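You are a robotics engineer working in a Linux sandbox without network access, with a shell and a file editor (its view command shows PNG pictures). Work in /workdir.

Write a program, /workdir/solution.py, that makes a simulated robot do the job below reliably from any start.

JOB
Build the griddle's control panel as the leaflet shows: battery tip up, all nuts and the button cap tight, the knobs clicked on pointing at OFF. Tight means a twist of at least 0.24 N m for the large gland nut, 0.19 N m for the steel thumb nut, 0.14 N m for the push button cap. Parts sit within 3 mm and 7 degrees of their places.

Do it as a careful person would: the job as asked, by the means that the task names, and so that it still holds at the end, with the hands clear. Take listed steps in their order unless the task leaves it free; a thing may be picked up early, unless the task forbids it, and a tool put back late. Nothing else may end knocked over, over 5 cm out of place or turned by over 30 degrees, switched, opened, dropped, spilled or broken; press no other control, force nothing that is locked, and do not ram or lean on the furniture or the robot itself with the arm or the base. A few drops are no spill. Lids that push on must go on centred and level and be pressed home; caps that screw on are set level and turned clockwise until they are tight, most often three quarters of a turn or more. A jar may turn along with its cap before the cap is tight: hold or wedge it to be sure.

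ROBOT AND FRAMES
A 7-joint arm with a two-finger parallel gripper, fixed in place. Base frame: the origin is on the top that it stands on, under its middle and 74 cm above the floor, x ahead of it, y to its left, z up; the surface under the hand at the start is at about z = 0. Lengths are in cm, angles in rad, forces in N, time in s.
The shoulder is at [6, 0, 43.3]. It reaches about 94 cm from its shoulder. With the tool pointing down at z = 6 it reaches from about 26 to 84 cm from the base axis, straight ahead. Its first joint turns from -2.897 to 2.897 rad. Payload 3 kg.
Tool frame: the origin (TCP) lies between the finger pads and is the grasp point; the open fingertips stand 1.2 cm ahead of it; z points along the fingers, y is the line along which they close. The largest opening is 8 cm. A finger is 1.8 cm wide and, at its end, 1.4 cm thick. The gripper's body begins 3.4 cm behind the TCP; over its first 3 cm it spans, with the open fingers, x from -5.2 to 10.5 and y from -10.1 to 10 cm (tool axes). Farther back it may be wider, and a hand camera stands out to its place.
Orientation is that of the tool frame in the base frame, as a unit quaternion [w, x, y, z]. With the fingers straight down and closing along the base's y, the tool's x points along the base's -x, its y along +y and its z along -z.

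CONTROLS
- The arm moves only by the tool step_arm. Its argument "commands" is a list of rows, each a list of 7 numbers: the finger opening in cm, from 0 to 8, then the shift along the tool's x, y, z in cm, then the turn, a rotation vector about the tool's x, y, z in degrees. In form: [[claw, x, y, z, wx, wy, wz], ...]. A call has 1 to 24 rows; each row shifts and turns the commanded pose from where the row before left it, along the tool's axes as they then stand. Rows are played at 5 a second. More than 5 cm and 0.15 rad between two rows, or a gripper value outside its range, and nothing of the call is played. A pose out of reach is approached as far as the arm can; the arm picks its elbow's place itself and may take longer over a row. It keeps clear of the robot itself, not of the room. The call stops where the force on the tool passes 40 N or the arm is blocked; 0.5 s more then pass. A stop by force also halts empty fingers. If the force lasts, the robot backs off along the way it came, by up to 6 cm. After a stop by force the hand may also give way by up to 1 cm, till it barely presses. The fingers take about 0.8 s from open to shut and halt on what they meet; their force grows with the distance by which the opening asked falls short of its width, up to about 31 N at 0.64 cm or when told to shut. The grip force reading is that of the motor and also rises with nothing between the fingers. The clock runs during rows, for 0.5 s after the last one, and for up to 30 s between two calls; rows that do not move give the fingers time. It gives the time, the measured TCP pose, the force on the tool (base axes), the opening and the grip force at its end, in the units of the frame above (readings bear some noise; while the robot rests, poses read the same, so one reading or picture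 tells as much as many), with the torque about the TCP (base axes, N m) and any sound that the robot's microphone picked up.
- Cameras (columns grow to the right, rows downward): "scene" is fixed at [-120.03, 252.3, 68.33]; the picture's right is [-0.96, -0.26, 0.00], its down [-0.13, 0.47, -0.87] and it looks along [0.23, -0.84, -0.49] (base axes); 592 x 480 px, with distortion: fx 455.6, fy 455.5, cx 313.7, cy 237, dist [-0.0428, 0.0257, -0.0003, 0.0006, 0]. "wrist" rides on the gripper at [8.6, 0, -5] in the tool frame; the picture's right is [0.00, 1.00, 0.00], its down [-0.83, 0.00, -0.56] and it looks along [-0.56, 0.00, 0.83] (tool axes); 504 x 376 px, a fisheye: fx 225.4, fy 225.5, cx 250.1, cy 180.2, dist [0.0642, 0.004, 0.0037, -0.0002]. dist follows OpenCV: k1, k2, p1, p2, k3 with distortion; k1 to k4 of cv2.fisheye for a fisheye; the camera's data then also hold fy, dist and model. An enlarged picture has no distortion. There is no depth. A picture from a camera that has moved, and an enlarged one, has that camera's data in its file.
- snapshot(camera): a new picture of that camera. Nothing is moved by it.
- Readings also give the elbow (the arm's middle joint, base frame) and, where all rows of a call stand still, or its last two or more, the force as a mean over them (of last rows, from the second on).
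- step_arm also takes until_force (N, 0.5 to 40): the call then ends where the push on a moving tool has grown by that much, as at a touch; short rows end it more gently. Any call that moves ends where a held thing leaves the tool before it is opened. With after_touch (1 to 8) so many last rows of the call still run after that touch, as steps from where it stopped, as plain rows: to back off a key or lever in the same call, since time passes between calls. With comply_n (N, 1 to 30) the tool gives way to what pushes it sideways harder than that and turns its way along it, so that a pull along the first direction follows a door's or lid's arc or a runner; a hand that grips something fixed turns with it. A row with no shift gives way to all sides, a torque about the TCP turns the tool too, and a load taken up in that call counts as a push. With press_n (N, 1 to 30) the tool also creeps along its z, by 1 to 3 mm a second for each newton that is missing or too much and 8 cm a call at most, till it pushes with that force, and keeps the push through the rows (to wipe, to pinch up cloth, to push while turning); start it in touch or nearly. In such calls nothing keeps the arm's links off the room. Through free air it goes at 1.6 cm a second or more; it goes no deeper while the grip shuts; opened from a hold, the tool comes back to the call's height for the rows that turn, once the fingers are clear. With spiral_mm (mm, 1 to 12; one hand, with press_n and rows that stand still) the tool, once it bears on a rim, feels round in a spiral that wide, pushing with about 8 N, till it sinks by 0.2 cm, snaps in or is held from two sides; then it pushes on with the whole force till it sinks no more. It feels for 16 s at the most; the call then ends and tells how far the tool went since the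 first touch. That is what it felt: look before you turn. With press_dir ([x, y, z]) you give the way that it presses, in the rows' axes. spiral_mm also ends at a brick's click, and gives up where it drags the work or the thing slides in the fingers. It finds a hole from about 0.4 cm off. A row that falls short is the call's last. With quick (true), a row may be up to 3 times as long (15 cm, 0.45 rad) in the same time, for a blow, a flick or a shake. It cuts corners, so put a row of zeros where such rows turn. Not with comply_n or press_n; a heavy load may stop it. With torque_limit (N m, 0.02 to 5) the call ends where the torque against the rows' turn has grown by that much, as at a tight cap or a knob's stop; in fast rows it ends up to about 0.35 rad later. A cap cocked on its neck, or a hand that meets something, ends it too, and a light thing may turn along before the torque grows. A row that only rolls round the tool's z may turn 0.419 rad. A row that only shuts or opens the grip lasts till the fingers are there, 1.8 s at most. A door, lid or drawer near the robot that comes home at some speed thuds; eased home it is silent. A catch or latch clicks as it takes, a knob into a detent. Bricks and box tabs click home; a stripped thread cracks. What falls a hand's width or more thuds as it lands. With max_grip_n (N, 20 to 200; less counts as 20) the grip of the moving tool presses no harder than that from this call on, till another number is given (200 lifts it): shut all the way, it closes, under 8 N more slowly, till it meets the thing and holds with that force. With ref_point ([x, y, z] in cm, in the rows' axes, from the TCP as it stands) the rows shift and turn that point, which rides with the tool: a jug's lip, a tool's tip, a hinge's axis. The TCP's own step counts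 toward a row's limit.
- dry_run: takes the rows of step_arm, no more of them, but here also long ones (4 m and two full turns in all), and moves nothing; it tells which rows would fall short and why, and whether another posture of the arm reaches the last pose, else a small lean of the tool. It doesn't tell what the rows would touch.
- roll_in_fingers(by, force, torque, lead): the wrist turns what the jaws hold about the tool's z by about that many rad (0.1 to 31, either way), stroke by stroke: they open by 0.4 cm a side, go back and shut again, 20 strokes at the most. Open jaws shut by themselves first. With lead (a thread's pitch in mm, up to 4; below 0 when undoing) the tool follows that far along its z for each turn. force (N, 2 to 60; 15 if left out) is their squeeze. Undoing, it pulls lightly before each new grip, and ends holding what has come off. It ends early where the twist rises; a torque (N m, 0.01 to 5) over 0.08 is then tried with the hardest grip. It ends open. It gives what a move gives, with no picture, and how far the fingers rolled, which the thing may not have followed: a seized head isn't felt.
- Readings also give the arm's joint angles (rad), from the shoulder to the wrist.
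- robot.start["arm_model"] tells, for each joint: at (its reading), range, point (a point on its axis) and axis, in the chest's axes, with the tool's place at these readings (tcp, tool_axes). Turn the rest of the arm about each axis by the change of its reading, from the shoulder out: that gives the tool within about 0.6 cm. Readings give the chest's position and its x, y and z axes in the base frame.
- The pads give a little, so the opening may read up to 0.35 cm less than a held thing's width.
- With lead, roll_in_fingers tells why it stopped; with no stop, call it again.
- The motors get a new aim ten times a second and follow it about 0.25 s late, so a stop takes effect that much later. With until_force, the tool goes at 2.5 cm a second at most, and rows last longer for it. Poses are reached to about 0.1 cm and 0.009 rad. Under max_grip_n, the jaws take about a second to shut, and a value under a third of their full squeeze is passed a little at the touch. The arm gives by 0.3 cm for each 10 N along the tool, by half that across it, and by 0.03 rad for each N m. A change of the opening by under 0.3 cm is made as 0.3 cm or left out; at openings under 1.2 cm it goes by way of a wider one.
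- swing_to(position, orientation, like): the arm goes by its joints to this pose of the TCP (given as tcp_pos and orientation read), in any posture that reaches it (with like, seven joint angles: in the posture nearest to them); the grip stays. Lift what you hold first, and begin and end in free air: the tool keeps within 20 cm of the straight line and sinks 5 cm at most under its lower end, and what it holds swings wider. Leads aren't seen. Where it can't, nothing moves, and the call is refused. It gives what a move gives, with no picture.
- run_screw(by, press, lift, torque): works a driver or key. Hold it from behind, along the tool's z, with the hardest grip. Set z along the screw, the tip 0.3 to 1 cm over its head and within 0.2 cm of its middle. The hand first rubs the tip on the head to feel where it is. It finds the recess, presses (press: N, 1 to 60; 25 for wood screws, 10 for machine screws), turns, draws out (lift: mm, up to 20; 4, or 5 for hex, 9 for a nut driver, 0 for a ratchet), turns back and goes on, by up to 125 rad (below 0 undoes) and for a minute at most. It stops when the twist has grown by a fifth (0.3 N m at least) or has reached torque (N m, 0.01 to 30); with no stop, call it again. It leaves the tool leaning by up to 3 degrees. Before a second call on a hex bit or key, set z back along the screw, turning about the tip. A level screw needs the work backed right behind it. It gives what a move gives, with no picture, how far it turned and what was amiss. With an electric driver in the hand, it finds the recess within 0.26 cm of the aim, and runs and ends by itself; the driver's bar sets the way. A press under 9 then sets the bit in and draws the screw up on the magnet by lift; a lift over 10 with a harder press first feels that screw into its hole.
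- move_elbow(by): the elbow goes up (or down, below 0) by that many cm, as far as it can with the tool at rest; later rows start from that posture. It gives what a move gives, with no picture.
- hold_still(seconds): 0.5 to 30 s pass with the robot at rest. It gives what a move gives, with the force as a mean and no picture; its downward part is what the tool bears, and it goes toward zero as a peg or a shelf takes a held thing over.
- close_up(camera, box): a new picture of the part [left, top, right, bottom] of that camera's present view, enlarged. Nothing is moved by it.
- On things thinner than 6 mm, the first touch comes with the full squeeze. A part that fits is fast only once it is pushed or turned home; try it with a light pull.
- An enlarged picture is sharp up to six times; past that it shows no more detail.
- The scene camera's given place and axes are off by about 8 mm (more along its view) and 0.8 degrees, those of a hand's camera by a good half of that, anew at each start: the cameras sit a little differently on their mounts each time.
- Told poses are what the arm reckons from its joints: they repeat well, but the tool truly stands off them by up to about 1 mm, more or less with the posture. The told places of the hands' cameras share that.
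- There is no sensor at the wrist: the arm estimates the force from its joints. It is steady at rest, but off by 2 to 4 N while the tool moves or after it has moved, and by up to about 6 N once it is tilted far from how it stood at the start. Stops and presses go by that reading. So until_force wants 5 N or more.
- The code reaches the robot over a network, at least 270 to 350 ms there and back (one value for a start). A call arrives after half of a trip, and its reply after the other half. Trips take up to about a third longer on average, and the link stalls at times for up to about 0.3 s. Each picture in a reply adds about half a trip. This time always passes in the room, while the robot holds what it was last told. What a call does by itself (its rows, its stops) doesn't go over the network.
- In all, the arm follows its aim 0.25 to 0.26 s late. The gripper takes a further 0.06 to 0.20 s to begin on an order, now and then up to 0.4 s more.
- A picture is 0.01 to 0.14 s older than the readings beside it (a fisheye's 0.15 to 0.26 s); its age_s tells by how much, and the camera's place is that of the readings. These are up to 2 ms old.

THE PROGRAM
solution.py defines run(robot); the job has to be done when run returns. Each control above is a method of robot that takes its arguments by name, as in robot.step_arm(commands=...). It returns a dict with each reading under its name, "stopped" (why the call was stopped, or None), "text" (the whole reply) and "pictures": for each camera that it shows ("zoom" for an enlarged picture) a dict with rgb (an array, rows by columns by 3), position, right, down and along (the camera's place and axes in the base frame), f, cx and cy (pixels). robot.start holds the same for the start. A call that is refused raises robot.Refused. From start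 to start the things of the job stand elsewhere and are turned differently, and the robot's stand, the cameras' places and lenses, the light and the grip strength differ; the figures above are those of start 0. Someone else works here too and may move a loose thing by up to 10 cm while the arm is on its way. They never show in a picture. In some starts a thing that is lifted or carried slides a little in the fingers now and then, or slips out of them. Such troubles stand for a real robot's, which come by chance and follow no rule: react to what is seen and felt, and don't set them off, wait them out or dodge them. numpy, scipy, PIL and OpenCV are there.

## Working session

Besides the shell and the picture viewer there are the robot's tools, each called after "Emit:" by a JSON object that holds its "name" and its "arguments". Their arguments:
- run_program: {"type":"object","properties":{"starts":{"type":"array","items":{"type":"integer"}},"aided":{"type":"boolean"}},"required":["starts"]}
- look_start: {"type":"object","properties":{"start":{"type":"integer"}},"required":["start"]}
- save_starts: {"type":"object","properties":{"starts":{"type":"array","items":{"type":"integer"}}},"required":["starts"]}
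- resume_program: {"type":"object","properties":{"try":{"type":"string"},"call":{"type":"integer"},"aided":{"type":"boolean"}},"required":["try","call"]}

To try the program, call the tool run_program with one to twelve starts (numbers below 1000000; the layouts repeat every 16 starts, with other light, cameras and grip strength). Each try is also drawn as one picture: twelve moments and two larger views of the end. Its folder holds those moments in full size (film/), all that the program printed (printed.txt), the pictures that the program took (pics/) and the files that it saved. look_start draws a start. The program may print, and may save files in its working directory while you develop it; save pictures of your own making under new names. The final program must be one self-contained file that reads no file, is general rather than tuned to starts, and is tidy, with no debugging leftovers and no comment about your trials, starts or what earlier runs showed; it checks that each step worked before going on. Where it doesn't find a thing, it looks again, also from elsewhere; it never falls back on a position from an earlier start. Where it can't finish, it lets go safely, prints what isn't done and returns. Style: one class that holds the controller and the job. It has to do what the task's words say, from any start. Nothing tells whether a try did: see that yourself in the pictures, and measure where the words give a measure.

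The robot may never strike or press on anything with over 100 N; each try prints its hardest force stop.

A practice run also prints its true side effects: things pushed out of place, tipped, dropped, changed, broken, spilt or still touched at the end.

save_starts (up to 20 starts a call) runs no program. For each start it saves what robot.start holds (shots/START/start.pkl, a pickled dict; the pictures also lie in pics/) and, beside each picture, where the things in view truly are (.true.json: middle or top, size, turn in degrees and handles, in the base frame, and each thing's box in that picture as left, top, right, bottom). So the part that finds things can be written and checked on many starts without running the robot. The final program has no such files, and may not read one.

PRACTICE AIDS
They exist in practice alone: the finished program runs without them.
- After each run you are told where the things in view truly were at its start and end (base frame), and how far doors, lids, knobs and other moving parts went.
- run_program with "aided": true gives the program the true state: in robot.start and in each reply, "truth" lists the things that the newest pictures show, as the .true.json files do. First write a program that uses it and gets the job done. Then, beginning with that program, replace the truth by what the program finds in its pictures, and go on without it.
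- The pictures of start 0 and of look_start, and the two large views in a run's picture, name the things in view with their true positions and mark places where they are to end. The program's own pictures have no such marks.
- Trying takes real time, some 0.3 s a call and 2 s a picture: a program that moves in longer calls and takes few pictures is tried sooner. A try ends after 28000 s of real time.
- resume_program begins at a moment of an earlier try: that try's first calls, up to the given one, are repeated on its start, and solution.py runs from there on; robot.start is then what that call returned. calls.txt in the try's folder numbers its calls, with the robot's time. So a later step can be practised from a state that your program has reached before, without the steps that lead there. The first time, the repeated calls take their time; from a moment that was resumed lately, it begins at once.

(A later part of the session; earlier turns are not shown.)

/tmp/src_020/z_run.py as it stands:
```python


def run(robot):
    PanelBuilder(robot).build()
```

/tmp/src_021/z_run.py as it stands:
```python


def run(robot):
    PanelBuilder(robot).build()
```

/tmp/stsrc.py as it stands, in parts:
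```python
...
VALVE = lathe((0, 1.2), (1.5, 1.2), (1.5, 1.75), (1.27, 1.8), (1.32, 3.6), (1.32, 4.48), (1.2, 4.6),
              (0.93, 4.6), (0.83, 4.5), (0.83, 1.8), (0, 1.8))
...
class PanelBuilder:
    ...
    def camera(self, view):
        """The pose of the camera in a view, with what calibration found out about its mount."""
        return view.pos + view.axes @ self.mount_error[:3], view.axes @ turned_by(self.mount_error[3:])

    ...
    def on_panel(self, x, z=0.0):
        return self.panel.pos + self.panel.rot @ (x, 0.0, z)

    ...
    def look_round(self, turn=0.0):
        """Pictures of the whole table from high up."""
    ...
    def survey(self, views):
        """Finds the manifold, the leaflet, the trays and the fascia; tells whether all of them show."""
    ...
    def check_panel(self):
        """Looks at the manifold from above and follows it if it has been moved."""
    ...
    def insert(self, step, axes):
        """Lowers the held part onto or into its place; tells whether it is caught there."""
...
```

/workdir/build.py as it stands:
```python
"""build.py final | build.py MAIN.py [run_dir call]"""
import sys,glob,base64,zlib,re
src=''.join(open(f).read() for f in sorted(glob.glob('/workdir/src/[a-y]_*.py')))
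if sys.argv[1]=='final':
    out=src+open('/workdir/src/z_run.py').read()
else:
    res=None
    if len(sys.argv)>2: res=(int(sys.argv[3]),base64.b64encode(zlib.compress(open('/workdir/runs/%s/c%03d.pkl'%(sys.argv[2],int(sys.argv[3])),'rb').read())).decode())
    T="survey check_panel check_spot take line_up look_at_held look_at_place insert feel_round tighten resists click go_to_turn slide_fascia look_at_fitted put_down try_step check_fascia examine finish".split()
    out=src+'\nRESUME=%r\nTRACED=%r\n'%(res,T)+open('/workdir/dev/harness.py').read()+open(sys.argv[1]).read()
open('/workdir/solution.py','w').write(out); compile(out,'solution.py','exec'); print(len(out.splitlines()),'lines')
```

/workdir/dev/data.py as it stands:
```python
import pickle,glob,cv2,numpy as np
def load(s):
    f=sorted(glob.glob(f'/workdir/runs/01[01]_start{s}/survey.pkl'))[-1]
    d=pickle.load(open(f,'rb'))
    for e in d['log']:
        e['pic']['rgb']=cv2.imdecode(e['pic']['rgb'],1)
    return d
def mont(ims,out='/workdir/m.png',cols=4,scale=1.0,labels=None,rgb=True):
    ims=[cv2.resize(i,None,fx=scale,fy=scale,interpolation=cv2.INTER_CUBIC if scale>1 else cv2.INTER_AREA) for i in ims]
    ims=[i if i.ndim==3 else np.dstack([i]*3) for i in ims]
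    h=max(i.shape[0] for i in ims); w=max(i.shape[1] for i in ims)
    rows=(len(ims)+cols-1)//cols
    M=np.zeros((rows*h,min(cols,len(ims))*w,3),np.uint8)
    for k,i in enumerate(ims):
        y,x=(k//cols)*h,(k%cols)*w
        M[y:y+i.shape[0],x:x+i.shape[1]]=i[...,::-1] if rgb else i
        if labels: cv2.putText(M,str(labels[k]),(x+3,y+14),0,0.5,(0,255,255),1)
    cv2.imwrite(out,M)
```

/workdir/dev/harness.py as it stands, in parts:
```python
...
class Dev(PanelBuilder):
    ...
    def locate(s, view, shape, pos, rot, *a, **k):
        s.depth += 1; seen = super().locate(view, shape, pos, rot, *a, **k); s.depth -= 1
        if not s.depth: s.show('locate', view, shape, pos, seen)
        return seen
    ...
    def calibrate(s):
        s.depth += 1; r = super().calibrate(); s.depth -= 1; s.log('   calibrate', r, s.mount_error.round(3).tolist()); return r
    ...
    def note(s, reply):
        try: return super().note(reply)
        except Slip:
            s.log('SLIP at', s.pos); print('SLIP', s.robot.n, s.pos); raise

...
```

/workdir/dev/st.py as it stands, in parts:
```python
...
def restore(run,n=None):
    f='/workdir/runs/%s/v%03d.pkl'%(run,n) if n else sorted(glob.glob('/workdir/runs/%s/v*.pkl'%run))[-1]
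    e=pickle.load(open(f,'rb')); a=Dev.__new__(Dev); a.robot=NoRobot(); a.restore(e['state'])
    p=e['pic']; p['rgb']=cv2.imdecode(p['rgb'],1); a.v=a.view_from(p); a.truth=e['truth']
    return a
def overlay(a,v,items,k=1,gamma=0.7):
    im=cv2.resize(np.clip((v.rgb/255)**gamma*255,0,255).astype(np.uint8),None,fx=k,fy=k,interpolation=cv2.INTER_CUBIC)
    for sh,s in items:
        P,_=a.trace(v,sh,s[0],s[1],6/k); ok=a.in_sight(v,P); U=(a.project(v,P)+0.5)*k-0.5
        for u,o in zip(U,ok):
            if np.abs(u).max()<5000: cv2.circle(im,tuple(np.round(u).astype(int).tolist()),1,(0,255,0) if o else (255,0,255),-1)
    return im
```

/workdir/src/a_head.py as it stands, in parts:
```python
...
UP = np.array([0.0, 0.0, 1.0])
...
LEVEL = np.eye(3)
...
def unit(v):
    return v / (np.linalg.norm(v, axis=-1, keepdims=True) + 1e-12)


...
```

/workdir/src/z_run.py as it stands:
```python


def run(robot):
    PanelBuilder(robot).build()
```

```bash
cd /workdir && grep -h "KNOWN\|STORY\|LIE\| lie " runs/023_start45/log.txt | cut -c1-200 | uniq
```

```text
     LIE valve spindle [45, 47] [37.29, 34.9, 1.2]
     lie SPINDLE v45 s0.37 38.21 35.61 0.01 d 1.00 0.90 2.51 yaw -0.0 tilt 3.1
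     LIE valve spindle [49, 51] [37.36, 18.31, 1.2]
     lie SPINDLE v49 s0.23 37.94 21.77 -3.69 d 0.28 0.90 -2.24 yaw -98.2 tilt 44.2
     LIE valve spindle [53, 55] [33.85, 50.18, 1.2]
     lie SPINDLE v53 s0.18 27.96 49.86 1.72 d -2.70 0.73 -1.02 yaw -163.2 tilt 114.6
     LIE valve spindle [59, 61] [38.84, 34.01, 1.2]
     lie SPINDLE v59 s0.38 37.45 34.76 3.90 d -1.11 1.73 -0.85 yaw -100.2 tilt 163.9
     LIE valve spindle [63, 65] [16.84, 32.49, 1.2]
     lie SPINDLE v63 s0.26 16.48 29.27 2.09 d -0.04 0.31 -0.16 yaw -96.6 tilt 106.4
     LIE valve spindle [67, 69] [17.32, 47.9, 1.2]
     lie SPINDLE v67 s0.33 16.68 42.17 2.56 d -0.51 -2.20 0.26 yaw -96.7 tilt 107.3
     LIE valve spindle [73, 75] [38.27, 35.09, 1.2]
     lie SPINDLE v73 s0.31 37.48 34.83 3.65 d -0.06 1.06 -0.93 yaw -120.0 tilt 155.7
     LIE valve spindle [77, 79] [37.5, 17.93, 1.2]
     lie SPINDLE v77 s0.19 39.45 21.83 -2.32 d 0.29 2.02 -0.80 yaw -130.9 tilt 42.5
     LIE valve spindle [81, 83] [16.8, 32.15, 1.2]
     lie SPINDLE v81 s0.25 16.82 29.35 0.09 d -0.23 0.89 -1.07 yaw 91.8 tilt 89.4
     LIE valve spindle [87, 89] [17.11, 48.18, 1.2]
     lie SPINDLE v87 s0.28 17.04 50.63 -0.75 d -0.21 -0.94 -0.46 yaw -92.1 tilt 66.3
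     LIE valve spindle [91, 93] [16.8, 43.21, 1.2]
     lie SPINDLE v91 s0.29 17.13 50.13 -0.99 d 0.15 3.56 -0.67 yaw -92.1 tilt 65.7
     LIE valve spindle [95, 97] [39.49, 42.29, 1.2]
     lie SPINDLE v95 s0.15 40.26 44.70 4.75 d -0.34 3.08 0.08 yaw -20.1 tilt 159.5
     LIE valve spindle [101, 103] [37.42, 18.81, 1.2]
     lie SPINDLE v101 s0.20 37.47 16.52 1.93 d 0.17 0.36 -1.85 yaw -92.7 tilt 134.1
     LIE valve spindle [105, 107] [20.92, -7.39, 1.2]
     lie SPINDLE v105 s0.20 19.77 -8.41 3.95 d -2.48 -0.57 -0.67 yaw -20.0 tilt 157.8
     LIE valve spindle [110, 112] [30.38, 28.65, 1.2]
     lie SPINDLE v110 s0.19 26.11 29.44 2.72 d -0.96 0.89 -0.14 yaw -179.9 tilt 116.6
     LIE valve spindle [116, 118] [16.52, 32.39, 1.2]
     lie SPINDLE v116 s0.27 16.58 30.03 1.63 d 0.26 0.29 -2.15 yaw -92.7 tilt 134.2
     LIE valve spindle [120, 122] [16.51, 39.91, 1.2]
     lie SPINDLE v120 s0.24 17.21 44.58 -1.58 d 0.48 1.36 -1.15 yaw -92.1 tilt 63.9
     LIE valve spindle [124, 126] [16.7, 46.44, 1.2]
     lie SPINDLE v124 s0.31 16.61 45.41 5.79 d 0.06 1.59 1.98 yaw -92.7 tilt 134.8
     LIE valve spindle [130, 132] [16.72, 48.29, 1.2]
     lie SPINDLE v130 s0.27 17.07 50.34 -0.47 d 0.19 -1.37 -0.27 yaw -92.1 tilt 67.9
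     LIE valve spindle [134, 136] [25.4, 38.86, 1.2]
     lie SPINDLE v134 s0.22 23.92 35.62 4.85 d -1.32 -0.58 1.09 yaw -92.7 tilt 133.9
     LIE valve spindle [138, 140] [16.55, 39.45, 1.2]
     lie SPINDLE v138 s0.25 16.76 33.04 1.50 d 0.23 -2.71 0.36 yaw 88.1 tilt 89.1
     LIE valve spindle [150, 153] [32.1, -13.85, 1.2]
     lie SPINDLE v150 s0.20 31.56 -12.23 4.38 d 0.11 0.77 -0.36 yaw 120.1 tilt 163.1
     LIE valve spindle [155, 157] [16.67, -24.89, 1.2]
     lie SPINDLE v155 s0.23 17.32 -21.03 -0.95 d 0.30 1.20 0.40 yaw -98.2 tilt 46.5
     LIE valve spindle [159, 162] [17.13, -18.34, 1.2]
     lie SPINDLE v159 s0.18 17.25 -18.84 -0.42 d 0.43 -2.24 1.63 yaw -80.1 tilt 28.5
     LIE valve spindle [167, 170] [52.58, -18.84, 1.2]
     lie SPINDLE v167 s0.24 52.16 -19.04 1.95 d -2.91 0.48 -1.90 yaw -16.3 tilt 135.9
     LIE valve spindle [172, 174] [17.0, -26.69, 1.2]
     lie SPINDLE v172 s0.39 17.04 -19.28 3.90 d -0.01 3.95 1.38 yaw 87.7 tilt 110.9
     LIE valve spindle [176, 178] [31.82, -23.37, 1.2]
     lie SPINDLE v176 s0.20 31.27 -22.75 -4.18 d -0.76 1.70 -1.85 yaw 100.1 tilt 17.4
     LIE valve spindle [182, 184] [16.78, -21.85, 1.2]
     lie SPINDLE v182 s0.21 16.72 -27.96 0.78 d 0.21 -2.42 -0.37 yaw 88.1 tilt 89.3
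     LIE valve spindle [186, 188] [16.72, -16.81, 1.2]
     lie SPINDLE v186 s0.23 16.46 -12.57 1.27 d -0.40 0.54 0.05 yaw 87.9 tilt 90.2
     LIE valve spindle [190, 192] [27.7, -17.51, 1.2]
     lie SPINDLE v190 s0.14 27.67 -16.26 4.43 d -0.67 2.34 -0.25 yaw -60.0 tilt 160.2
STORY valve spindle ['notfound']
     LIE battery [210, 212] [37.08, 38.25, 1.41]
     lie BATTERY v210 s0.70 36.84 38.09 0.39 d -0.27 -0.12 1.50 yaw -0.0 tilt 1.2
KNOWN battery [36.8 38.1  2.9] t0 truth [36.8, 38.1, 2.9] t0
     LIE battery [230, 232] [31.38, 40.38, 1.41]
     lie BATTERY v230 s0.59 31.45 40.29 0.48 d 0.02 -0.12 1.60 yaw -0.0 tilt 1.6
KNOWN battery [31.4 40.3  2.9] t0 truth [31.3, 40.2, 2.9] t0
STORY battery ['t0', 'OK', 'slip', 't0', 'OK']
     LIE gland nut [264, 268] [24.62, 15.14, 1.6]
     lie GLAND_NUT v264 s0.85 24.50 14.93 2.93 d -0.14 -0.18 0.44 yaw -180.0 tilt 178.1
KNOWN gland nut [24.5 15.   2. ] t178 truth [24.4, 14.9, 2.1] t180
STORY gland nut ['t178', 'miss', 't178', 'miss', 't178', 'miss', 't178', 'miss', 't178', 'miss', 't178', 'miss', 't178', 'miss']
     LIE seal bush [298, 301] [45.61, 18.94, 1.48]
     lie BUSH v298 s0.32 44.86 20.06 1.97 d 0.04 1.11 0.36 yaw 179.6 tilt 98.8
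     LIE seal bush [305, 307] [19.53, 18.13, 1.48]
     lie BUSH v305 s0.35 19.50 17.77 0.05 d -0.83 -0.33 -1.38 yaw -174.9 tilt 86.1
     LIE seal bush [309, 311] [22.87, 17.39, 1.48]
     lie BUSH v309 s0.32 23.57 16.23 0.91 d 0.80 -0.36 -0.63 yaw -96.8 tilt 94.4
     LIE seal bush [316, 318] [35.72, 21.99, 1.48]
     lie BUSH v316 s0.79 35.02 21.39 0.79 d 0.08 -0.42 -0.69 yaw -85.9 tilt 90.1
KNOWN seal bush [35.8 21.6  0.8] t90 truth [35.7, 21.5, 0.8] t90
KNOWN seal bush [35.8 21.6  0.8] t90 truth None
STORY seal bush ['t90', 'miss', 't90', 'miss', 't90', 'miss', 't90', 'miss', 't90', 'miss', 't90', 'miss', 't90', 'miss']
     LIE knob [349, 351] [38.75, -6.77, 2.1]
     lie KNOB v349 s0.34 36.80 -5.74 2.79 d -1.97 -0.36 0.77 yaw -90.2 tilt 86.8
     LIE knob [353, 356] [19.88, -6.69, 2.1]
     lie KNOB v353 s0.21 18.48 -5.64 0.16 d -1.49 -0.34 -2.03 yaw 87.9 tilt 93.8
     LIE knob [358, 360] [29.35, 0.44, 2.1]
     lie KNOB v358 s0.44 27.94 1.86 4.11 d -0.08 1.42 1.55 yaw 180.0 tilt 109.2
     LIE knob [364, 366] [38.83, -6.87, 2.1]
     lie KNOB v364 s0.42 38.71 -5.88 1.80 d -0.03 -0.40 -0.17 yaw -87.7 tilt 84.7
     LIE knob [368, 370] [19.61, -9.95, 2.1]
     lie KNOB v368 s0.20 18.57 -8.79 -0.56 d -1.14 0.73 -1.33 yaw -80.4 tilt 18.1
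     LIE knob [372, 374] [40.04, -27.5, 2.1]
     lie KNOB v372 s0.07 38.94 -26.42 3.86 d -0.10 0.10 1.87 yaw -44.8 tilt 85.2
     LIE knob [378, 380] [38.78, -6.74, 2.1]
     lie KNOB v378 s0.35 37.65 -5.77 2.60 d -1.08 -0.43 0.61 yaw -89.6 tilt 85.5
     LIE knob [382, 384] [40.09, -8.77, 2.1]
     lie KNOB v382 s0.29 39.34 -8.76 1.83 d -0.87 1.37 -0.55 yaw -81.3 tilt 101.4
     LIE knob [386, 389] [20.39, -7.4, 2.1]
     lie KNOB v386 s0.21 19.05 -10.13 2.01 d -1.51 -1.54 -0.80 yaw -81.7 tilt 120.5
     LIE knob [394, 396] [39.02, -6.36, 2.1]
     lie KNOB v394 s0.36 38.73 -5.68 1.59 d 0.00 -0.69 -0.53 yaw 104.5 tilt 90.7
     LIE knob [398, 400] [37.88, 18.71, 2.1]
     lie KNOB v398 s0.17 38.61 18.88 1.95 d 0.77 -0.31 -1.47 yaw 100.0 tilt 159.7
     LIE knob [402, 404] [38.74, 5.68, 2.1]
     lie KNOB v402 s0.08 36.40 5.43 1.10 d -1.00 -0.21 -0.60 yaw -0.2 tilt 73.5
     LIE knob [415, 417] [37.97, -28.89, 2.1]
     lie KNOB v415 s0.36 35.56 -26.29 1.86 d -1.99 2.03 0.97 yaw -80.7 tilt 30.3
     LIE knob [419, 422] [43.34, -14.19, 2.1]
     lie KNOB v419 s0.10 42.72 -15.40 2.20 d 0.61 -1.60 -0.44 yaw 163.6 tilt 112.7
     LIE knob [424, 426] [34.04, -29.02, 2.1]
     lie KNOB v424 s0.41 36.13 -26.19 1.51 d 1.90 1.72 -1.41 yaw 67.5 tilt 126.0
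     LIE knob [430, 432] [15.81, -14.08, 2.1]
     LIE knob [434, 436] [28.0, -29.71, 2.1]
     lie KNOB v434 s0.23 29.41 -31.25 0.18 d 1.53 -0.25 -2.46 yaw -98.1 tilt 112.7
     LIE knob [438, 440] [15.86, -17.2, 2.1]
     lie KNOB v438 s0.04 15.79 -18.29 2.16 d 1.27 -1.49 0.04 yaw 162.4 tilt 90.5
     LIE knob [446, 448] [38.12, 39.85, 2.1]
     lie KNOB v446 s0.27 39.26 39.96 -1.33 d 0.36 0.67 -2.42 yaw 148.2 tilt 43.7
     LIE knob [450, 452] [28.98, 16.29, 2.1]
     lie KNOB v450 s0.25 26.96 15.09 3.02 d -0.62 -1.28 0.83 yaw 178.5 tilt 93.9
     LIE knob [455, 457] [38.13, 18.9, 2.1]
     lie KNOB v455 s0.14 40.08 19.48 1.36 d 1.08 0.39 0.34 yaw -169.3 tilt 39.3
     LIE knob [461, 463] [20.7, 28.35, 2.1]
     LIE knob [465, 467] [24.98, 28.16, 2.1]
     lie KNOB v465 s0.22 26.55 29.02 3.31 d 1.77 -0.43 0.72 yaw 98.1 tilt 110.7
     LIE knob [469, 471] [16.14, 45.23, 2.1]
     lie KNOB v469 s0.20 18.35 45.94 2.76 d 0.81 0.70 0.65 yaw 0.9 tilt 90.5
     LIE knob [475, 477] [21.94, 50.98, 2.1]
     lie KNOB v475 s0.17 20.82 50.57 3.21 d -0.96 -1.72 0.65 yaw 98.3 tilt 109.5
     LIE knob [479, 481] [40.8, 50.98, 2.1]
     lie KNOB v479 s0.19 41.22 49.24 0.32 d 0.60 -0.41 -2.15 yaw -98.7 tilt 105.4
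     LIE knob [483, 485] [38.38, 40.75, 2.1]
     lie KNOB v483 s0.16 39.43 40.24 0.88 d -0.24 -0.52 -0.67 yaw -180.0 tilt 66.9
     LIE knob [489, 491] [16.19, 38.4, 2.1]
     LIE knob [493, 495] [19.02, 50.94, 2.1]
     lie KNOB v493 s0.21 19.54 50.32 4.41 d 0.43 -1.92 1.79 yaw 81.8 tilt 111.5
     LIE knob [497, 499] [24.92, 51.24, 2.1]
STORY knob ['notfound']
     LIE button cap [517, 519] [35.5, -29.66, 1.9]
     lie CAP v517 s0.27 35.26 -26.25 3.39 d 0.35 2.54 2.06 yaw -56.7 tilt 61.2
     LIE button cap [521, 523] [16.58, -12.89, 1.9]
     lie CAP v521 s0.27 18.56 -10.49 -0.60 d 0.79 2.33 -2.61 yaw 7.7 tilt 95.5
     LIE button cap [526, 528] [39.11, -8.28, 1.9]
     lie CAP v526 s0.33 38.86 -5.69 1.82 d -0.19 1.40 0.00 yaw -86.6 tilt 86.0
     LIE button cap [532, 534] [38.97, -7.82, 1.9]
     lie CAP v532 s0.43 38.94 -5.76 1.72 d 0.06 0.86 -0.10 yaw -86.2 tilt 86.3
     LIE button cap [536, 538] [32.11, -24.46, 1.9]
     lie CAP v536 s0.10 35.06 -26.15 1.07 d 2.63 -1.95 -1.96 yaw 44.9 tilt 159.8
     LIE button cap [540, 542] [42.05, -28.43, 1.9]
     lie CAP v540 s0.19 41.68 -28.38 -0.17 d 0.65 -0.53 -2.35 yaw 146.2 tilt 103.1
     LIE button cap [546, 548] [19.68, -28.79, 1.9]
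     lie CAP v546 s0.24 18.72 -26.78 2.07 d -1.02 0.87 0.51 yaw -95.3 tilt 73.9
     LIE button cap [550, 552] [38.26, -29.62, 1.9]
     lie CAP v550 s0.29 36.48 -29.22 2.33 d -1.74 1.50 -0.05 yaw -103.9 tilt 113.6
     LIE button cap [554, 556] [26.26, -29.06, 1.9]
     lie CAP v554 s0.12 27.32 -28.12 -0.13 d 0.57 -0.08 -1.64 yaw -113.6 tilt 70.6
     LIE button cap [560, 562] [15.82, -13.92, 1.9]
     lie CAP v560 s0.23 18.50 -13.64 1.37 d 1.48 0.38 -0.57 yaw -5.4 tilt 92.2
     LIE button cap [564, 566] [26.19, -29.39, 1.9]
     lie CAP v564 s0.12 27.39 -28.51 -0.56 d 0.84 -0.14 -1.95 yaw -113.5 tilt 64.6
     LIE button cap [568, 570] [15.71, -16.72, 1.9]
     lie CAP v568 s0.11 16.80 -18.72 -0.33 d 2.29 -2.00 -2.23 yaw -179.8 tilt 90.2
     LIE button cap [576, 579] [19.32, -8.37, 1.9]
     lie CAP v576 s0.23 18.78 -7.06 0.02 d -0.59 0.18 -2.28 yaw 85.1 tilt 109.7
     LIE button cap [581, 583] [39.08, -8.05, 1.9]
     lie CAP v581 s0.37 38.96 -5.81 1.69 d -0.05 1.05 -0.08 yaw -86.0 tilt 83.5
     LIE button cap [585, 587] [34.7, -8.67, 1.9]
     lie CAP v585 s0.05 35.54 -7.11 0.45 d 1.26 0.44 -1.35 yaw -67.8 tilt 85.4
     LIE button cap [592, 594] [39.36, 18.7, 1.9]
     lie CAP v592 s0.19 37.48 19.05 0.49 d -0.79 0.40 -0.92 yaw 0.1 tilt 65.7
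     LIE button cap [596, 598] [37.1, 24.05, 1.9]
     lie CAP v596 s0.30 36.70 24.55 0.87 d 0.79 0.53 -0.90 yaw 0.9 tilt 83.7
     LIE button cap [600, 602] [38.31, 9.0, 1.9]
     lie CAP v600 s0.12 39.64 10.10 2.67 d 1.64 1.37 -0.35 yaw -135.1 tilt 159.5
     LIE button cap [613, 615] [38.12, 39.86, 1.9]
     lie CAP v613 s0.30 39.70 39.97 -0.75 d 0.69 0.30 -1.86 yaw 168.0 tilt 48.9
     LIE button cap [617, 619] [39.52, 19.05, 1.9]
     lie CAP v617 s0.21 39.39 19.73 -1.01 d 0.34 0.08 -1.99 yaw -48.2 tilt 39.7
     LIE button cap [621, 623] [37.49, 17.43, 1.9]
     lie CAP v621 s0.26 39.65 19.15 -0.92 d 2.38 1.38 -1.69 yaw -45.3 tilt 19.5
     LIE button cap [627, 629] [21.59, 28.47, 1.9]
     lie CAP v627 s0.20 22.99 29.57 0.69 d 1.62 0.00 -1.65 yaw 104.3 tilt 111.6
     LIE button cap [631, 633] [26.66, 28.6, 1.9]
     lie CAP v631 s0.19 27.52 29.33 0.83 d 0.86 1.77 -0.46 yaw 94.3 tilt 59.5
     LIE button cap [635, 637] [16.0, 47.86, 1.9]
     lie CAP v635 s0.31 18.23 48.82 1.36 d 1.04 0.97 -0.70 yaw 4.1 tilt 97.5
     LIE button cap [641, 643] [37.92, 40.73, 1.9]
     lie CAP v641 s0.33 39.02 40.23 -1.19 d 0.60 -0.49 -2.00 yaw 180.0 tilt 24.8
     LIE button cap [645, 647] [21.48, 50.51, 1.9]
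     lie CAP v645 s0.27 22.99 50.21 2.23 d 1.51 -1.30 -0.34 yaw 83.1 tilt 123.8
     LIE button cap [649, 651] [41.08, 50.68, 1.9]
     lie CAP v649 s0.26 41.60 49.48 -1.35 d 0.50 -0.07 -2.86 yaw 94.8 tilt 70.8
     LIE button cap [655, 657] [21.22, 50.62, 1.9]
     lie CAP v655 s0.27 22.72 50.41 1.90 d 1.50 -1.22 -0.66 yaw 83.1 tilt 123.7
     LIE button cap [659, 661] [29.37, 50.6, 1.9]
     lie CAP v659 s0.17 30.44 49.66 3.35 d 1.08 -1.89 0.72 yaw 83.6 tilt 127.7
     LIE button cap [663, 665] [18.87, 50.49, 1.9]
     lie CAP v663 s0.26 19.06 50.18 2.22 d 0.18 -1.31 -0.36 yaw 83.2 tilt 124.3
STORY button cap ['lost']
     LIE bezel [690, 692] [24.87, -6.36, 1.45]
     lie BEZEL v690 s0.72 24.73 -6.55 0.48 d -0.14 0.02 -0.25 yaw 102.6 tilt 15.2
KNOWN bezel [24.7 -6.3  1.2] t15 truth [24.7, -6.4, 1.2] t15
STORY bezel ['t15', 'miss', 't15', 'miss', 't15', 'miss', 't15', 'miss', 't15', 'miss', 't15', 'miss', 't15', 'miss']
     LIE thumb nut [765, 767] [20.55, -2.85, 1.45]
     lie THUMB_NUT v765 s0.71 20.50 -2.75 2.63 d -0.05 0.09 0.43 yaw 180.0 tilt 179.3
KNOWN thumb nut [20.5 -2.8  1.9] t179 truth [20.5, -2.8, 2.0] t180
STORY thumb nut ['t179', 'miss', 't179', 'miss', 't179', 'miss', 't179', 'miss', 't179', 'miss', 't179', 'miss', 't179', 'miss']
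```

```bash
cd /workdir && head -75 runs/023_start40/log.txt | cut -c1-250; grep -h calibrate runs/02*/log.txt
```

```text
  #1 t2 step 4r c8.0 [0.11 0.03 -13.52 0d] > 50.42 16.75 45.10 F -2 -1 -2.4 Tz 0.04 w8.02  
  #2 swing 29.2 32.5 46.0 [1.0, -0.2, -0.0, 2.2, -0.0, 1.5, 0.0] 
  #4 swing 45.5 6.0 46.0 [0.2, -0.2, -0.0, 2.2, -0.0, 1.5, 0.0] 
  #6 swing 37.8 -24.2 46.0 [-0.6, -0.2, -0.1, 2.2, -0.0, 1.5, 0.0] 
  #8 swing 10.8 -39.7 46.0 [-1.3, -0.2, -0.1, 2.2, -0.0, 1.5, 0.0] 
> survey 
     hunt MANIFOLD v3 s0.67 24.61 15.00 0.00 d -15.39 15.00 0.00 yaw -93.7 tilt 0.0
     hunt LEAFLET v3 s0.90 45.51 16.45 -0.00 d -1.05 2.88 0.00 yaw -90.8 tilt 0.0
     hunt TRAY v3 s0.78 32.43 46.08 0.00 d 0.89 1.47 0.00 yaw -93.0 tilt 0.0
     hunt TRAY v3 s0.82 29.22 -14.72 -0.00 d 1.56 0.55 0.00 yaw -89.8 tilt 0.0
     hunt FASCIA v3 s0.86 37.84 13.97 -0.00 d -1.74 -0.05 0.00 yaw -96.2 tilt 0.0
< survey True cpu 15.3 
> check_panel
  #10 swing 39.7 -13.6 35.2 [-0.4, -0.2, -0.0, 2.5, -0.0, 1.3, 0.0] 
  #11 swing 29.3 18.8 26.0 [0.7, -0.2, -0.0, 2.8, -0.0, 1.0, 0.0] 
     locate station v12 s0.69 24.82 14.75 0.00 d 0.20 -0.24 0.00 yaw -94.2 tilt 0.0
< check_panel True cpu 0.6 
  #13 swing 24.8 14.7 13.0 [0.6, 0.3, 0.4, 2.8, 2.2, -0.1, -1.9] 
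  #15 swing 25.0 15.0 20.0 [-0.4, 0.2, 1.2, 2.7, 2.5, -0.4, -3.3] 
  #17 swing 30.5 17.0 13.0 [1.1, 0.3, -0.2, 2.9, 1.2, 0.1, -2.7] 
  #19 swing 25.0 14.8 13.0 [0.8, 0.3, -0.4, 2.8, -2.2, -0.1, -0.7] 
   REFUSED swing_to  it found no way there; nothing moved
  #21 swing 24.2 17.1 19.5 [-0.0, 0.1, 0.4, 2.8, -2.4, -0.2, -1.1] 
   REFUSED swing_to  it found no way there; nothing moved
  #22 swing 24.2 14.5 20.9 [-0.6, -0.0, 0.9, 2.8, -2.5, -0.3, -1.1] 
   REFUSED swing_to  it found no way there; nothing moved
  #23 swing 23.8 12.2 23.4 [-0.8, -0.1, 1.1, 2.8, -2.6, -0.5, -1.2] 
   REFUSED swing_to  it found no way there; nothing moved
  #24 swing 23.3 10.8 21.6 [-1.0, -0.1, 1.3, 2.8, -2.7, -0.4, -1.2] 
   REFUSED swing_to  it found no way there; nothing moved
  #25 swing 23.1 10.1 20.8 [-1.0, -0.1, 1.3, 2.8, -2.7, -0.4, -1.2] 
   REFUSED swing_to  it found no way there; nothing moved
  #26 swing 28.1 12.8 23.4 [-1.1, -0.1, 1.4, 2.7, -2.7, -0.4, -1.2] 
   REFUSED swing_to  it found no way there; nothing moved
  #27 swing 25.5 11.2 21.6 [-1.1, -0.1, 1.4, 2.8, -2.7, -0.4, -1.2] 
   REFUSED swing_to  it found no way there; nothing moved
  #28 swing 24.1 10.3 20.8 [-1.1, -0.1, 1.4, 2.8, -2.7, -0.3, -1.2] 
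   REFUSED swing_to  it found no way there; nothing moved
  #29 swing 30.7 13.0 13.0 [0.6, 0.4, -0.2, 2.5, -2.7, -0.2, -2.0] 
  #31 swing 25.3 14.7 13.0 [0.7, 0.3, -0.1, 2.6, -2.9, -0.2, -2.6] 
   calibrate True [-0.309, 0.393, 0.0, 0.031, 0.003, -0.004]
> survey 
     hunt MANIFOLD v3 s0.63 23.95 14.39 0.00 d -16.05 14.39 0.00 yaw -92.4 tilt 0.0
     hunt LEAFLET v3 s0.84 44.57 14.87 0.00 d -1.36 1.41 -0.00 yaw -89.0 tilt 0.0
     hunt TRAY v3 s0.81 28.40 45.32 0.00 d -1.82 1.17 -0.00 yaw -92.8 tilt 0.0
     hunt TRAY v3 s0.76 28.66 -14.08 0.00 d 0.98 1.72 0.00 yaw -88.8 tilt 0.0
     hunt FASCIA v3 s0.86 36.77 13.69 0.00 d -2.17 -0.06 -0.00 yaw -95.9 tilt 0.0
< survey True cpu 17.8 
> check_panel
  #33 swing 38.7 22.8 20.6 [0.7, 0.1, -0.0, 2.7, -1.4, 0.4, -1.3] 
  #34 swing 28.7 18.1 26.0 [0.7, -0.2, 0.0, 2.8, 0.0, 1.0, -0.0] 
     locate station v35 s0.59 24.52 14.08 0.00 d 0.56 -0.31 0.00 yaw -93.0 tilt 0.0
< check_panel True cpu 0.5 
  #36 swing 31.1 50.7 28.0 [1.1, 0.5, 0.0, 1.8, -0.0, 1.3, 0.0] 
     locate TRAY v37 s0.87 29.44 45.58 0.00 d 1.04 0.26 -0.00 yaw -93.3 tilt 0.0
     spot GLAND_NUT v37 s0.95 24.16 41.89 0.40 d 0.00 0.00 0.00 yaw -0.0 tilt 0.0
     spot GLAND_NUT v37 s0.90 25.06 54.36 0.40 d 0.00 0.00 0.00 yaw -0.0 tilt 0.0
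     spot BUSH v37 s0.87 41.21 36.13 0.40 d 0.00 0.00 0.00 yaw -0.0 tilt 0.0
     spot BUSH v37 s0.87 21.49 46.71 0.40 d 0.00 0.00 0.00 yaw 0.0 tilt 0.0
     spot SPINDLE v37 s0.65 37.77 39.44 0.40 d 0.00 0.00 0.00 yaw -0.0 tilt 0.0
     spot SPINDLE v37 s0.57 38.39 51.50 0.40 d 0.00 0.00 0.00 yaw 0.0 tilt 0.0
     spot SPINDLE v37 s0.46 24.16 41.90 0.40 d 0.00 0.00 0.00 yaw -0.0 tilt 0.0
     spot BATTERY v37 s0.57 38.00 45.39 0.40 d 0.00 0.00 0.00 yaw 0.0 tilt 0.0
   stock: fascia [36.8 13.7  0. ]; gland nut [24.2 41.9  0.4]; gland nut [25.1 54.4  0.4]; seal bush [41.2 36.1  0.4]; seal bush [21.5 46.7  0.4]; valve spindle [37.8 39.4  0.4]; valve spindle [38.4 51.5  0.4]; battery [38.  45.4  0.4]
  #38 swing 44.0 10.6 31.0 [0.3, 0.0, -0.1, 2.3, -0.0, 1.3, 0.0] 
  #39 swing 33.7 -17.4 28.0 [-0.5, -0.2, -0.1, 2.7, -0.0, 1.1, 0.0] 
     locate TRAY v40 s0.88 28.80 -14.35 0.00 d 0.15 -0.27 -0.00 yaw -89.3 tilt 0.0
     spot CAP v40 s0.85 21.76 -22.21 0.40 d 0.00 0.00 0.00 yaw -0.0 tilt 0.0
     spot BEZEL v40 s0.97 25.37 -12.46 0.40 d 0.00 0.00 0.00 yaw 0.0 tilt 0.0
     spot BEZEL v40 s0.87 28.34 -18.78 0.40 d 0.00 0.00 0.00 yaw -0.0 tilt 0.0
     spot THUMB_NUT v40 s0.92 19.81 -7.69 0.40 d 0.00 0.00 0.00 yaw 0.0 tilt 0.0
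     spot THUMB_NUT v40 s0.91 19.89 -14.03 0.40 d 0.00 0.00 0.00 yaw 0.0 tilt 0.0
     spot KNOB v40 s0.80 21.95 -22.13 0.40 d 0.00 0.00 0.00 yaw -0.0 tilt 0.0
     spot KNOB v40 s0.74 38.40 -22.60 0.40 d 0.00 0.00 0.00 yaw 0.0 tilt 0.0
     spot KNOB v40 s0.71 36.51 -7.28 0.40 d 0.00 0.00 0.00 yaw -0.0 tilt 0.0
   calibrate True [-0.139, 0.272, -0.272, -0.004, -0.001, -0.005]
   calibrate True [0.018, -0.056, 0.584, -0.002, -0.004, 0.001]
   calibrate True [-0.216, 0.07, -0.289, -0.006, 0.002, 0.003]
   calibrate True [-0.151, 0.229, 0.299, -0.007, 0.001, 0.001]
   calibrate True [-0.175, -0.14, -0.139, -0.003, -0.009, 0.0]
   calibrate True [-0.005, -0.066, 0.597, -0.003, -0.003, 0.002]
   calibrate True [-0.422, -0.197, 1.153, -0.0, 0.002, 0.002]
   calibrate True [-0.207, 0.076, -0.295, -0.006, 0.002, 0.002]
   calibrate True [-0.227, -0.057, -0.134, -0.002, -0.006, 0.003]
   calibrate True [0.224, 0.186, -0.994, 0.003, 0.004, 0.003]
   calibrate True [0.026, -0.453, -0.317, -0.002, -0.005, 0.001]
   calibrate True [-0.208, 0.281, -0.139, -0.002, -0.001, 0.003]
   calibrate True [0.012, -0.0, 0.655, -0.001, -0.001, -0.004]
   calibrate True [-0.309, 0.393, 0.0, 0.031, 0.003, -0.004]
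   calibrate True [-0.247, -0.063, 0.803, -0.012, -0.005, -0.0]
```

```bash
cd /workdir && cat dev/off.py dev/st.py dev/surv.py; ls runs/023_start40/ | head -50
```

```text
import sys,time; sys.path.insert(0,'/workdir/dev')
from data import *
np.set_printoptions(precision=2,suppress=True,linewidth=200)
import glob,os
_src=''.join(open('/workdir/src/'+f).read() for f in ('a_head.py','a_shapes.py'))+'\nclass Off:\n    pass\n'+''.join(open(f).read() for f in sorted(glob.glob('/workdir/src/[c-y]_*.py')))
open('/tmp/offsrc.py','w').write(_src); exec(compile(_src,'/tmp/offsrc.py','exec'))
CAL=pickle.load(open('/workdir/dev/cal1.pkl','rb'))
def mk(s,cal=True):
    a=Off(); a.mount_error=CAL[s][:6].copy() if cal else np.zeros(6); a.width=8.0; a.d=load(s)
    a.T={}
    for t in a.d['truth']: a.T.setdefault(t['name'],[]).append(t)
    return a
def vw(a,e):
    a.pos,a.rot=e['pos'],e['rot']; return a.view_from(e['pic'])
def views(a,tag): return [vw(a,e) for e in a.d['log'] if e['tag']==tag]
def overlay(a,v,items,k=1,crop=None,gamma=0.7):
    im=cv2.resize(np.clip((v.rgb/255)**gamma*255,0,255).astype(np.uint8),None,fx=k,fy=k,interpolation=cv2.INTER_CUBIC); U=None
    for sh,s in items:
        P,_=a.trace(v,sh,s[0],s[1],6/k); ok=a.in_sight(v,P); U=(a.project(v,P)+0.5)*k-0.5
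        for u,o in zip(U,ok):
            if np.abs(u).max()<5000: cv2.circle(im,tuple(np.round(u).astype(int).tolist()),1,(0,255,0) if o else (255,0,255),-1)
    if crop: u=(U.min(0)+U.max(0))/2; im=cv2.getRectSubPix(im,(crop,crop),(float(u[0]),float(u[1])))
    return im
import sys,pickle,glob
sys.path.insert(0,'/workdir/dev')
_s=''.join(open(f).read() for f in sorted(glob.glob('/workdir/src/[a-y]_*.py')))+'\nRESUME=None\nTRACED=[]\n'+open('/workdir/dev/harness.py').read()
open('/tmp/stsrc.py','w').write(_s); exec(compile(_s,'/tmp/stsrc.py','exec'))
from data import mont
class NoRobot:
    n=0
    def log(s,*a): print(*a)
def restore(run,n=None):
    f='/workdir/runs/%s/v%03d.pkl'%(run,n) if n else sorted(glob.glob('/workdir/runs/%s/v*.pkl'%run))[-1]
    e=pickle.load(open(f,'rb')); a=Dev.__new__(Dev); a.robot=NoRobot(); a.restore(e['state'])
    p=e['pic']; p['rgb']=cv2.imdecode(p['rgb'],1); a.v=a.view_from(p); a.truth=e['truth']
    return a
def overlay(a,v,items,k=1,gamma=0.7):
    im=cv2.resize(np.clip((v.rgb/255)**gamma*255,0,255).astype(np.uint8),None,fx=k,fy=k,interpolation=cv2.INTER_CUBIC)
    for sh,s in items:
        P,_=a.trace(v,sh,s[0],s[1],6/k); ok=a.in_sight(v,P); U=(a.project(v,P)+0.5)*k-0.5
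        for u,o in zip(U,ok):
            if np.abs(u).max()<5000: cv2.circle(im,tuple(np.round(u).astype(int).tolist()),1,(0,255,0) if o else (255,0,255),-1)
    return im
"""offline survey test with extra mount error"""
import sys,time; sys.path.insert(0,'/workdir/dev')
from st import *
from multiprocessing import Pool
def one(c):
    run,k=c; ns=[int(f[-7:-4]) for f in sorted(glob.glob('/workdir/runs/%s/v*.pkl'%run))][:4]
    a=restore(run); ref=restore(run,[int(f[-7:-4]) for f in sorted(glob.glob('/workdir/runs/%s/v*.pkl'%run))][:16][-1]); views=[restore(run,n).v for n in ns if n<12]
    rng=np.random.default_rng(k); a.mount_error=ref.mount_error+rng.normal(size=6)*(0.5,0.5,0.5,0.012,0.012,0.012) if k else np.zeros(6); a.depth=1
    a.show=lambda *x:None; t=time.process_time(); ok=a.survey(views)
    f=lambda x,y:'%.2f/%.1f'%(x.score,np.linalg.norm(x.pos-y.pos))
    return '%s %d %s %s %s %s %s fascia %.1f %.0fs'%(run,k,ok,f(a.panel,ref.panel),f(a.leaflet,ref.leaflet),f(a.trays[0],ref.trays[0]),f(a.trays[1],ref.trays[1]),np.linalg.norm(a.loose[0].pos-[t for t in ref.loose if t.part is FASCIA_PART][0].pos),time.process_time()-t)
if __name__=='__main__':
    runs=[r.split('/')[-1] for r in sorted(glob.glob('/workdir/runs/01[78]_*'))]
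    C=[('022_start19',0),('022_start24',0)]+[(r,i+1) for i,r in enumerate(runs)]
    with Pool(2) as p:
        for r in p.imap(one,C): print(r,flush=True)
calls.txt
film
film.png
fits.pkl
log.txt
pics
printed.txt
solution.py
v003.pkl
v005.pkl
v007.pkl
v009.pkl
v012.pkl
v014.pkl
v016.pkl
v018.pkl
v020.pkl
v030.pkl
v032.pkl
v035.pkl
v037.pkl
v040.pkl
v044.pkl
v047.pkl
v050.pkl
v053.pkl
v058.pkl
v061.pkl
v064.pkl
v067.pkl
```

```bash
cd /workdir && cat > /tmp/c1.py <<'E'
import sys; sys.path.insert(0,'/workdir/dev')
from st import *
run='023_start40'; ims=[];lab=[]
for n in (14,16,18,20,30,32):
    a=restore(run,n); a.depth=1; v=a.v
    print(n,a.mount_error.round(3))
    a.mount_error=np.zeros(6); valve=np.array([25.4,14.5,0]); eye,axes=a.camera(v)
    S=[a.locate(v, VALVE, valve + depth * unit(valve - eye), LEVEL,(2.0, 2.0, 0), (0.5, 0.5, 0.5, 0, 0, 0)) for depth in np.arange(-1.5, 1.6, 0.5)]
    for s in S: print('   ',s.pos,round(s.score,2))
    s=max(S,key=lambda s:s.score); ims.append(overlay(a,v,[(VALVE,s)])); lab.append('%d %.2f'%(n,s.score))
mont(ims,cols=3,labels=lab)
E
python /tmp/c1.py
```

```text
14 [0. 0. 0. 0. 0. 0.]
    [24.52 14.41  1.36] 0.35
    [24.64 14.54  0.81] 0.38
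    [25.05 14.94  0.04] 0.71
    [25.07 14.95 -0.  ] 0.71
    [25.09 14.97 -0.04] 0.71
    [25.46 15.18 -0.85] 0.49
    [25.64 15.29 -1.21] 0.44
16 [-0.   -0.02  0.03  0.    0.    0.  ]
    [25.13 14.52  1.14] 0.35
    [25.06 14.84  0.61] 0.47
    [25.07 14.99  0.04] 0.72
    [25.07 15.02 -0.02] 0.72
    [25.07 15.04 -0.06] 0.72
    [25.08 15.22 -0.61] 0.55
    [25.09 15.36 -1.06] 0.5
18 [ 0.04 -0.02 -0.02  0.    0.   -0.  ]
    [25.84 14.28  1.15] 0.35
    [25.59 14.37  0.76] 0.42
    [24.98 14.58  0.09] 0.74
    [24.97 14.59  0.07] 0.75
    [24.95 14.59  0.05] 0.75
    [24.29 14.72 -0.84] 0.47
    [23.83 14.73 -1.29] 0.45
20 [-0.22  0.14 -0.    0.02  0.    0.03]
    [26.14 14.53  1.22] 0.27
    [26.13 14.58  0.84] 0.36
    [25.59 14.48  0.05] 0.73
    [25.58 14.48  0.03] 0.73
    [25.4  14.47 -0.3 ] 0.58
    [25.07 14.42 -0.84] 0.44
    [24.87 14.13 -1.4 ] 0.39
30 [-0.45  0.83  0.14  0.05  0.01 -0.01]
    [25.87 15.25  1.44] 0.27
    [25.69 14.94  0.64] 0.4
    [25.62 14.78  0.05] 0.7
    [25.61 14.76 -0.01] 0.7
    [25.61 14.75 -0.03] 0.7
    [25.56 14.57 -0.7 ] 0.46
    [25.39 14.3  -1.35] 0.41
32 [-0.38  0.3  -0.01  0.03  0.01  0.  ]
    [24.76 14.9   1.37] 0.27
    [24.94 14.92  0.78] 0.36
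    [25.47 14.86  0.08] 0.71
    [25.49 14.86  0.04] 0.72
    [25.52 14.85 -0.01] 0.72
    [25.9  14.84 -0.73] 0.44
    [26.22 14.6  -1.33] 0.43
```

View /workdir/m.png

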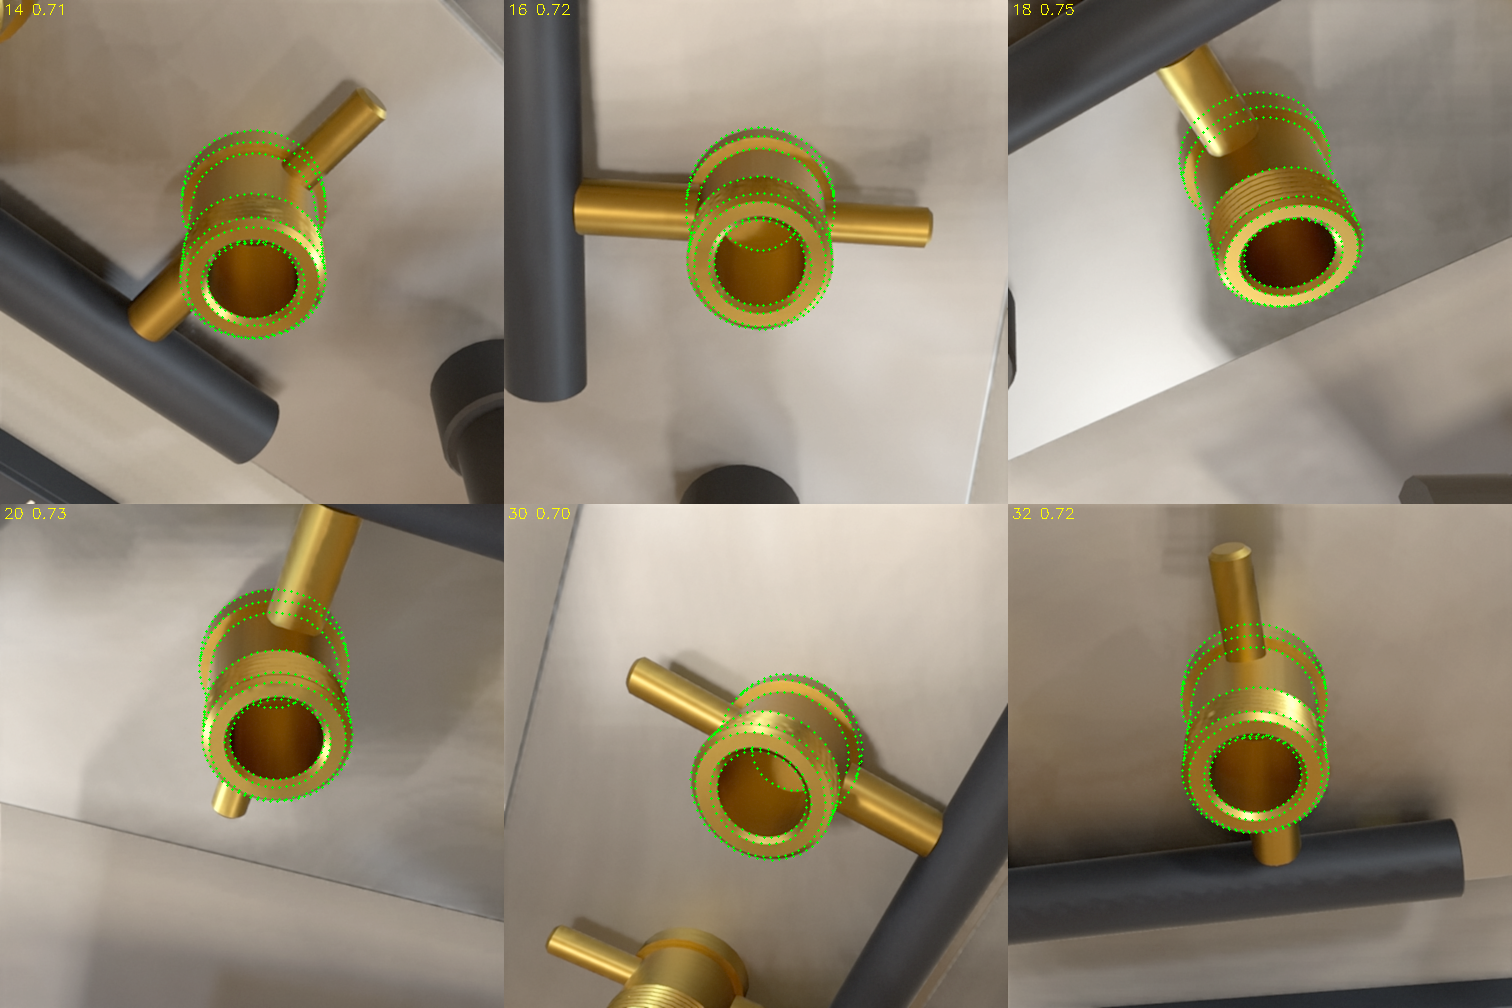

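```bash
cd /workdir && cat > /tmp/c2.py <<'E'
import sys; sys.path.insert(0,'/workdir/dev')
from st import *
np.set_printoptions(precision=3)
def go(run,ns):
  rays=[]
  for n in ns:
    a=restore(run,n); a.depth=1; v=a.v
    T=[t for t in a.truth if 'manifold' in t['name']]
    a.mount_error=np.zeros(6); valve=a.on_panel(0); eye,axes=a.camera(v)
    S=[a.locate(v, VALVE, valve + depth * unit(valve - eye), LEVEL,(2.0, 2.0, 0), (0.5, 0.5, 0.5, 0, 0, 0)) for depth in np.arange(-1.5, 1.6, 0.5)]
    s=max(S,key=lambda s:s.score); rays.append((v,(s.pos+4.6*UP-eye)@axes))
    e=pickle.load(open('/workdir/runs/%s/v%03d.pkl'%(run,n),'rb'))
    print(n,s.pos,(v.pos-v.tool_pos)@v.tool_rot,Rotation.from_matrix(v.tool_rot.T@v.axes).as_rotvec(),e['pic'].get('age_s'),a.joints.round(2), rays[-1][1])
  def misses(guess):
    a.mount_error, found = guess[:6], [guess[:3] / 0.45, guess[3:6] / 0.01]
    for view, ray in rays:
        eye, axes = a.camera(view)
        due = (np.r_[guess[6:], 4.6] - eye) @ axes
        found += [np.cross(unit(ray), due) / 0.03, [(np.linalg.norm(due) - np.linalg.norm(ray)) / 0.15]]
    return np.concatenate(found)
  r=least_squares(misses, np.r_[np.zeros(6), valve[:2]], loss="soft_l1")
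  print(r.x, r.cost); print(r.fun[6:].reshape(-1,4))
go('023_start40',(14,16,18,20,30,32))
E
python /tmp/c2.py; sed -n 10,36p runs/023_start40/calls.txt | cut -c1-200
```

```text
14 [25.055 14.943  0.036] [ 8.619  0.05  -5.01 ] [-0.47  -0.468  1.52 ] 0.189 [ 0.55  0.31  0.38  2.77  2.19 -0.14 -1.94] [-0.071 -0.166 16.126]
16 [25.068 15.005  0.02 ] [ 8.575  0.039 -4.996] [-0.468 -0.47   1.521] 0.189 [-0.38  0.24  1.23  2.72  2.54 -0.4  -3.3 ] [-0.049 -4.345 21.738]
18 [24.964 14.588  0.067] [ 8.557  0.004 -5.036] [-0.467 -0.469  1.52 ] 0.179 [ 1.11  0.26 -0.22  2.87  1.16  0.06 -2.72] [ 5.351  1.869 17.429]
20 [25.59  14.484  0.048] [ 8.606 -0.067 -4.997] [-0.467 -0.471  1.522] 0.188 [ 0.76  0.31 -0.36  2.76 -2.22 -0.14 -0.72] [ 0.509 -0.768 15.647]
30 [25.617 14.779  0.061] [ 8.694 -0.001 -5.027] [-0.468 -0.467  1.521] 0.189 [ 0.6   0.4  -0.23  2.54 -2.73 -0.24 -2.05] [-3.759 -3.454 13.803]
32 [25.492 14.857  0.041] [ 8.697  0.057 -5.026] [-0.469 -0.468  1.52 ] 0.168 [ 0.68  0.34 -0.12  2.64 -2.87 -0.16 -2.62] [ 0.136 -0.19  16.021]
[-0.329  0.306  0.025  0.027  0.004 -0.003 25.312 14.689] 20.225159309297073
[[-4.719 -3.064 -0.052  0.24 ]
 [ 0.484  0.381  0.077 -0.395]
 [ 0.861 -0.251 -0.237 -0.789]
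 [-9.449  0.071  0.311  1.011]
 [ 0.265 -0.199  0.022  0.582]
 [ 0.671  2.145  0.02  -0.386]]
10 30.9 s swing_to
11 33.6 s swing_to
12 33.9 s close_up
13 38.4 s swing_to
14 38.8 s close_up
15 43.0 s swing_to
16 43.4 s close_up
17 48.4 s swing_to
18 48.7 s close_up
19 55.8 s swing_to
20 56.1 s close_up
21 60.6 s swing_to
22 62.9 s swing_to
23 64.7 s swing_to
24 66.4 s swing_to
25 67.8 s swing_to
26 69.5 s swing_to
27 71.0 s swing_to
28 72.5 s swing_to
29 76.7 s swing_to
30 77.1 s close_up
31 81.5 s swing_to
32 81.8 s close_up
33 104.9 s swing_to
34 108.0 s swing_to
35 108.3 s close_up
36 111.7 s swing_to
```

```bash
cd /workdir && cat > dev/e8.py <<'E'

def main(a):
    z = a.zoom
    def zoom(point, half):
        if half != 4.5: return z(point, half)
        out = []
        for k in range(3):
            p0 = a.pos.copy()
            v = z(point, half); m = a.mount_error; a.mount_error = np.zeros(6); d = a.depth; a.depth = 1
            valve = np.array([25.3, 14.7, 0]); eye = a.camera(v)[0]
            s = a.locate(v, VALVE, valve, LEVEL, (1.0, 1.0, 0), (0.5, 0.5, 0.5, 0, 0, 0)); a.mount_error = m; a.depth = d
            print(k, v.pos.round(3).tolist(), s.pos.round(3).tolist(), round(s.score, 2), a.joints.round(3).tolist()); out.append(v)
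            if k == 1: a.note(a.robot.hold_still(seconds=1.0))
        return out[0]
    a.zoom = zoom
    views = a.look_round(0); a.survey(views); a.check_panel(); a.calibrate(); print(a.mount_error.round(3).tolist())
E
python build.py dev/e8.py
```

```text
1918 lines
```

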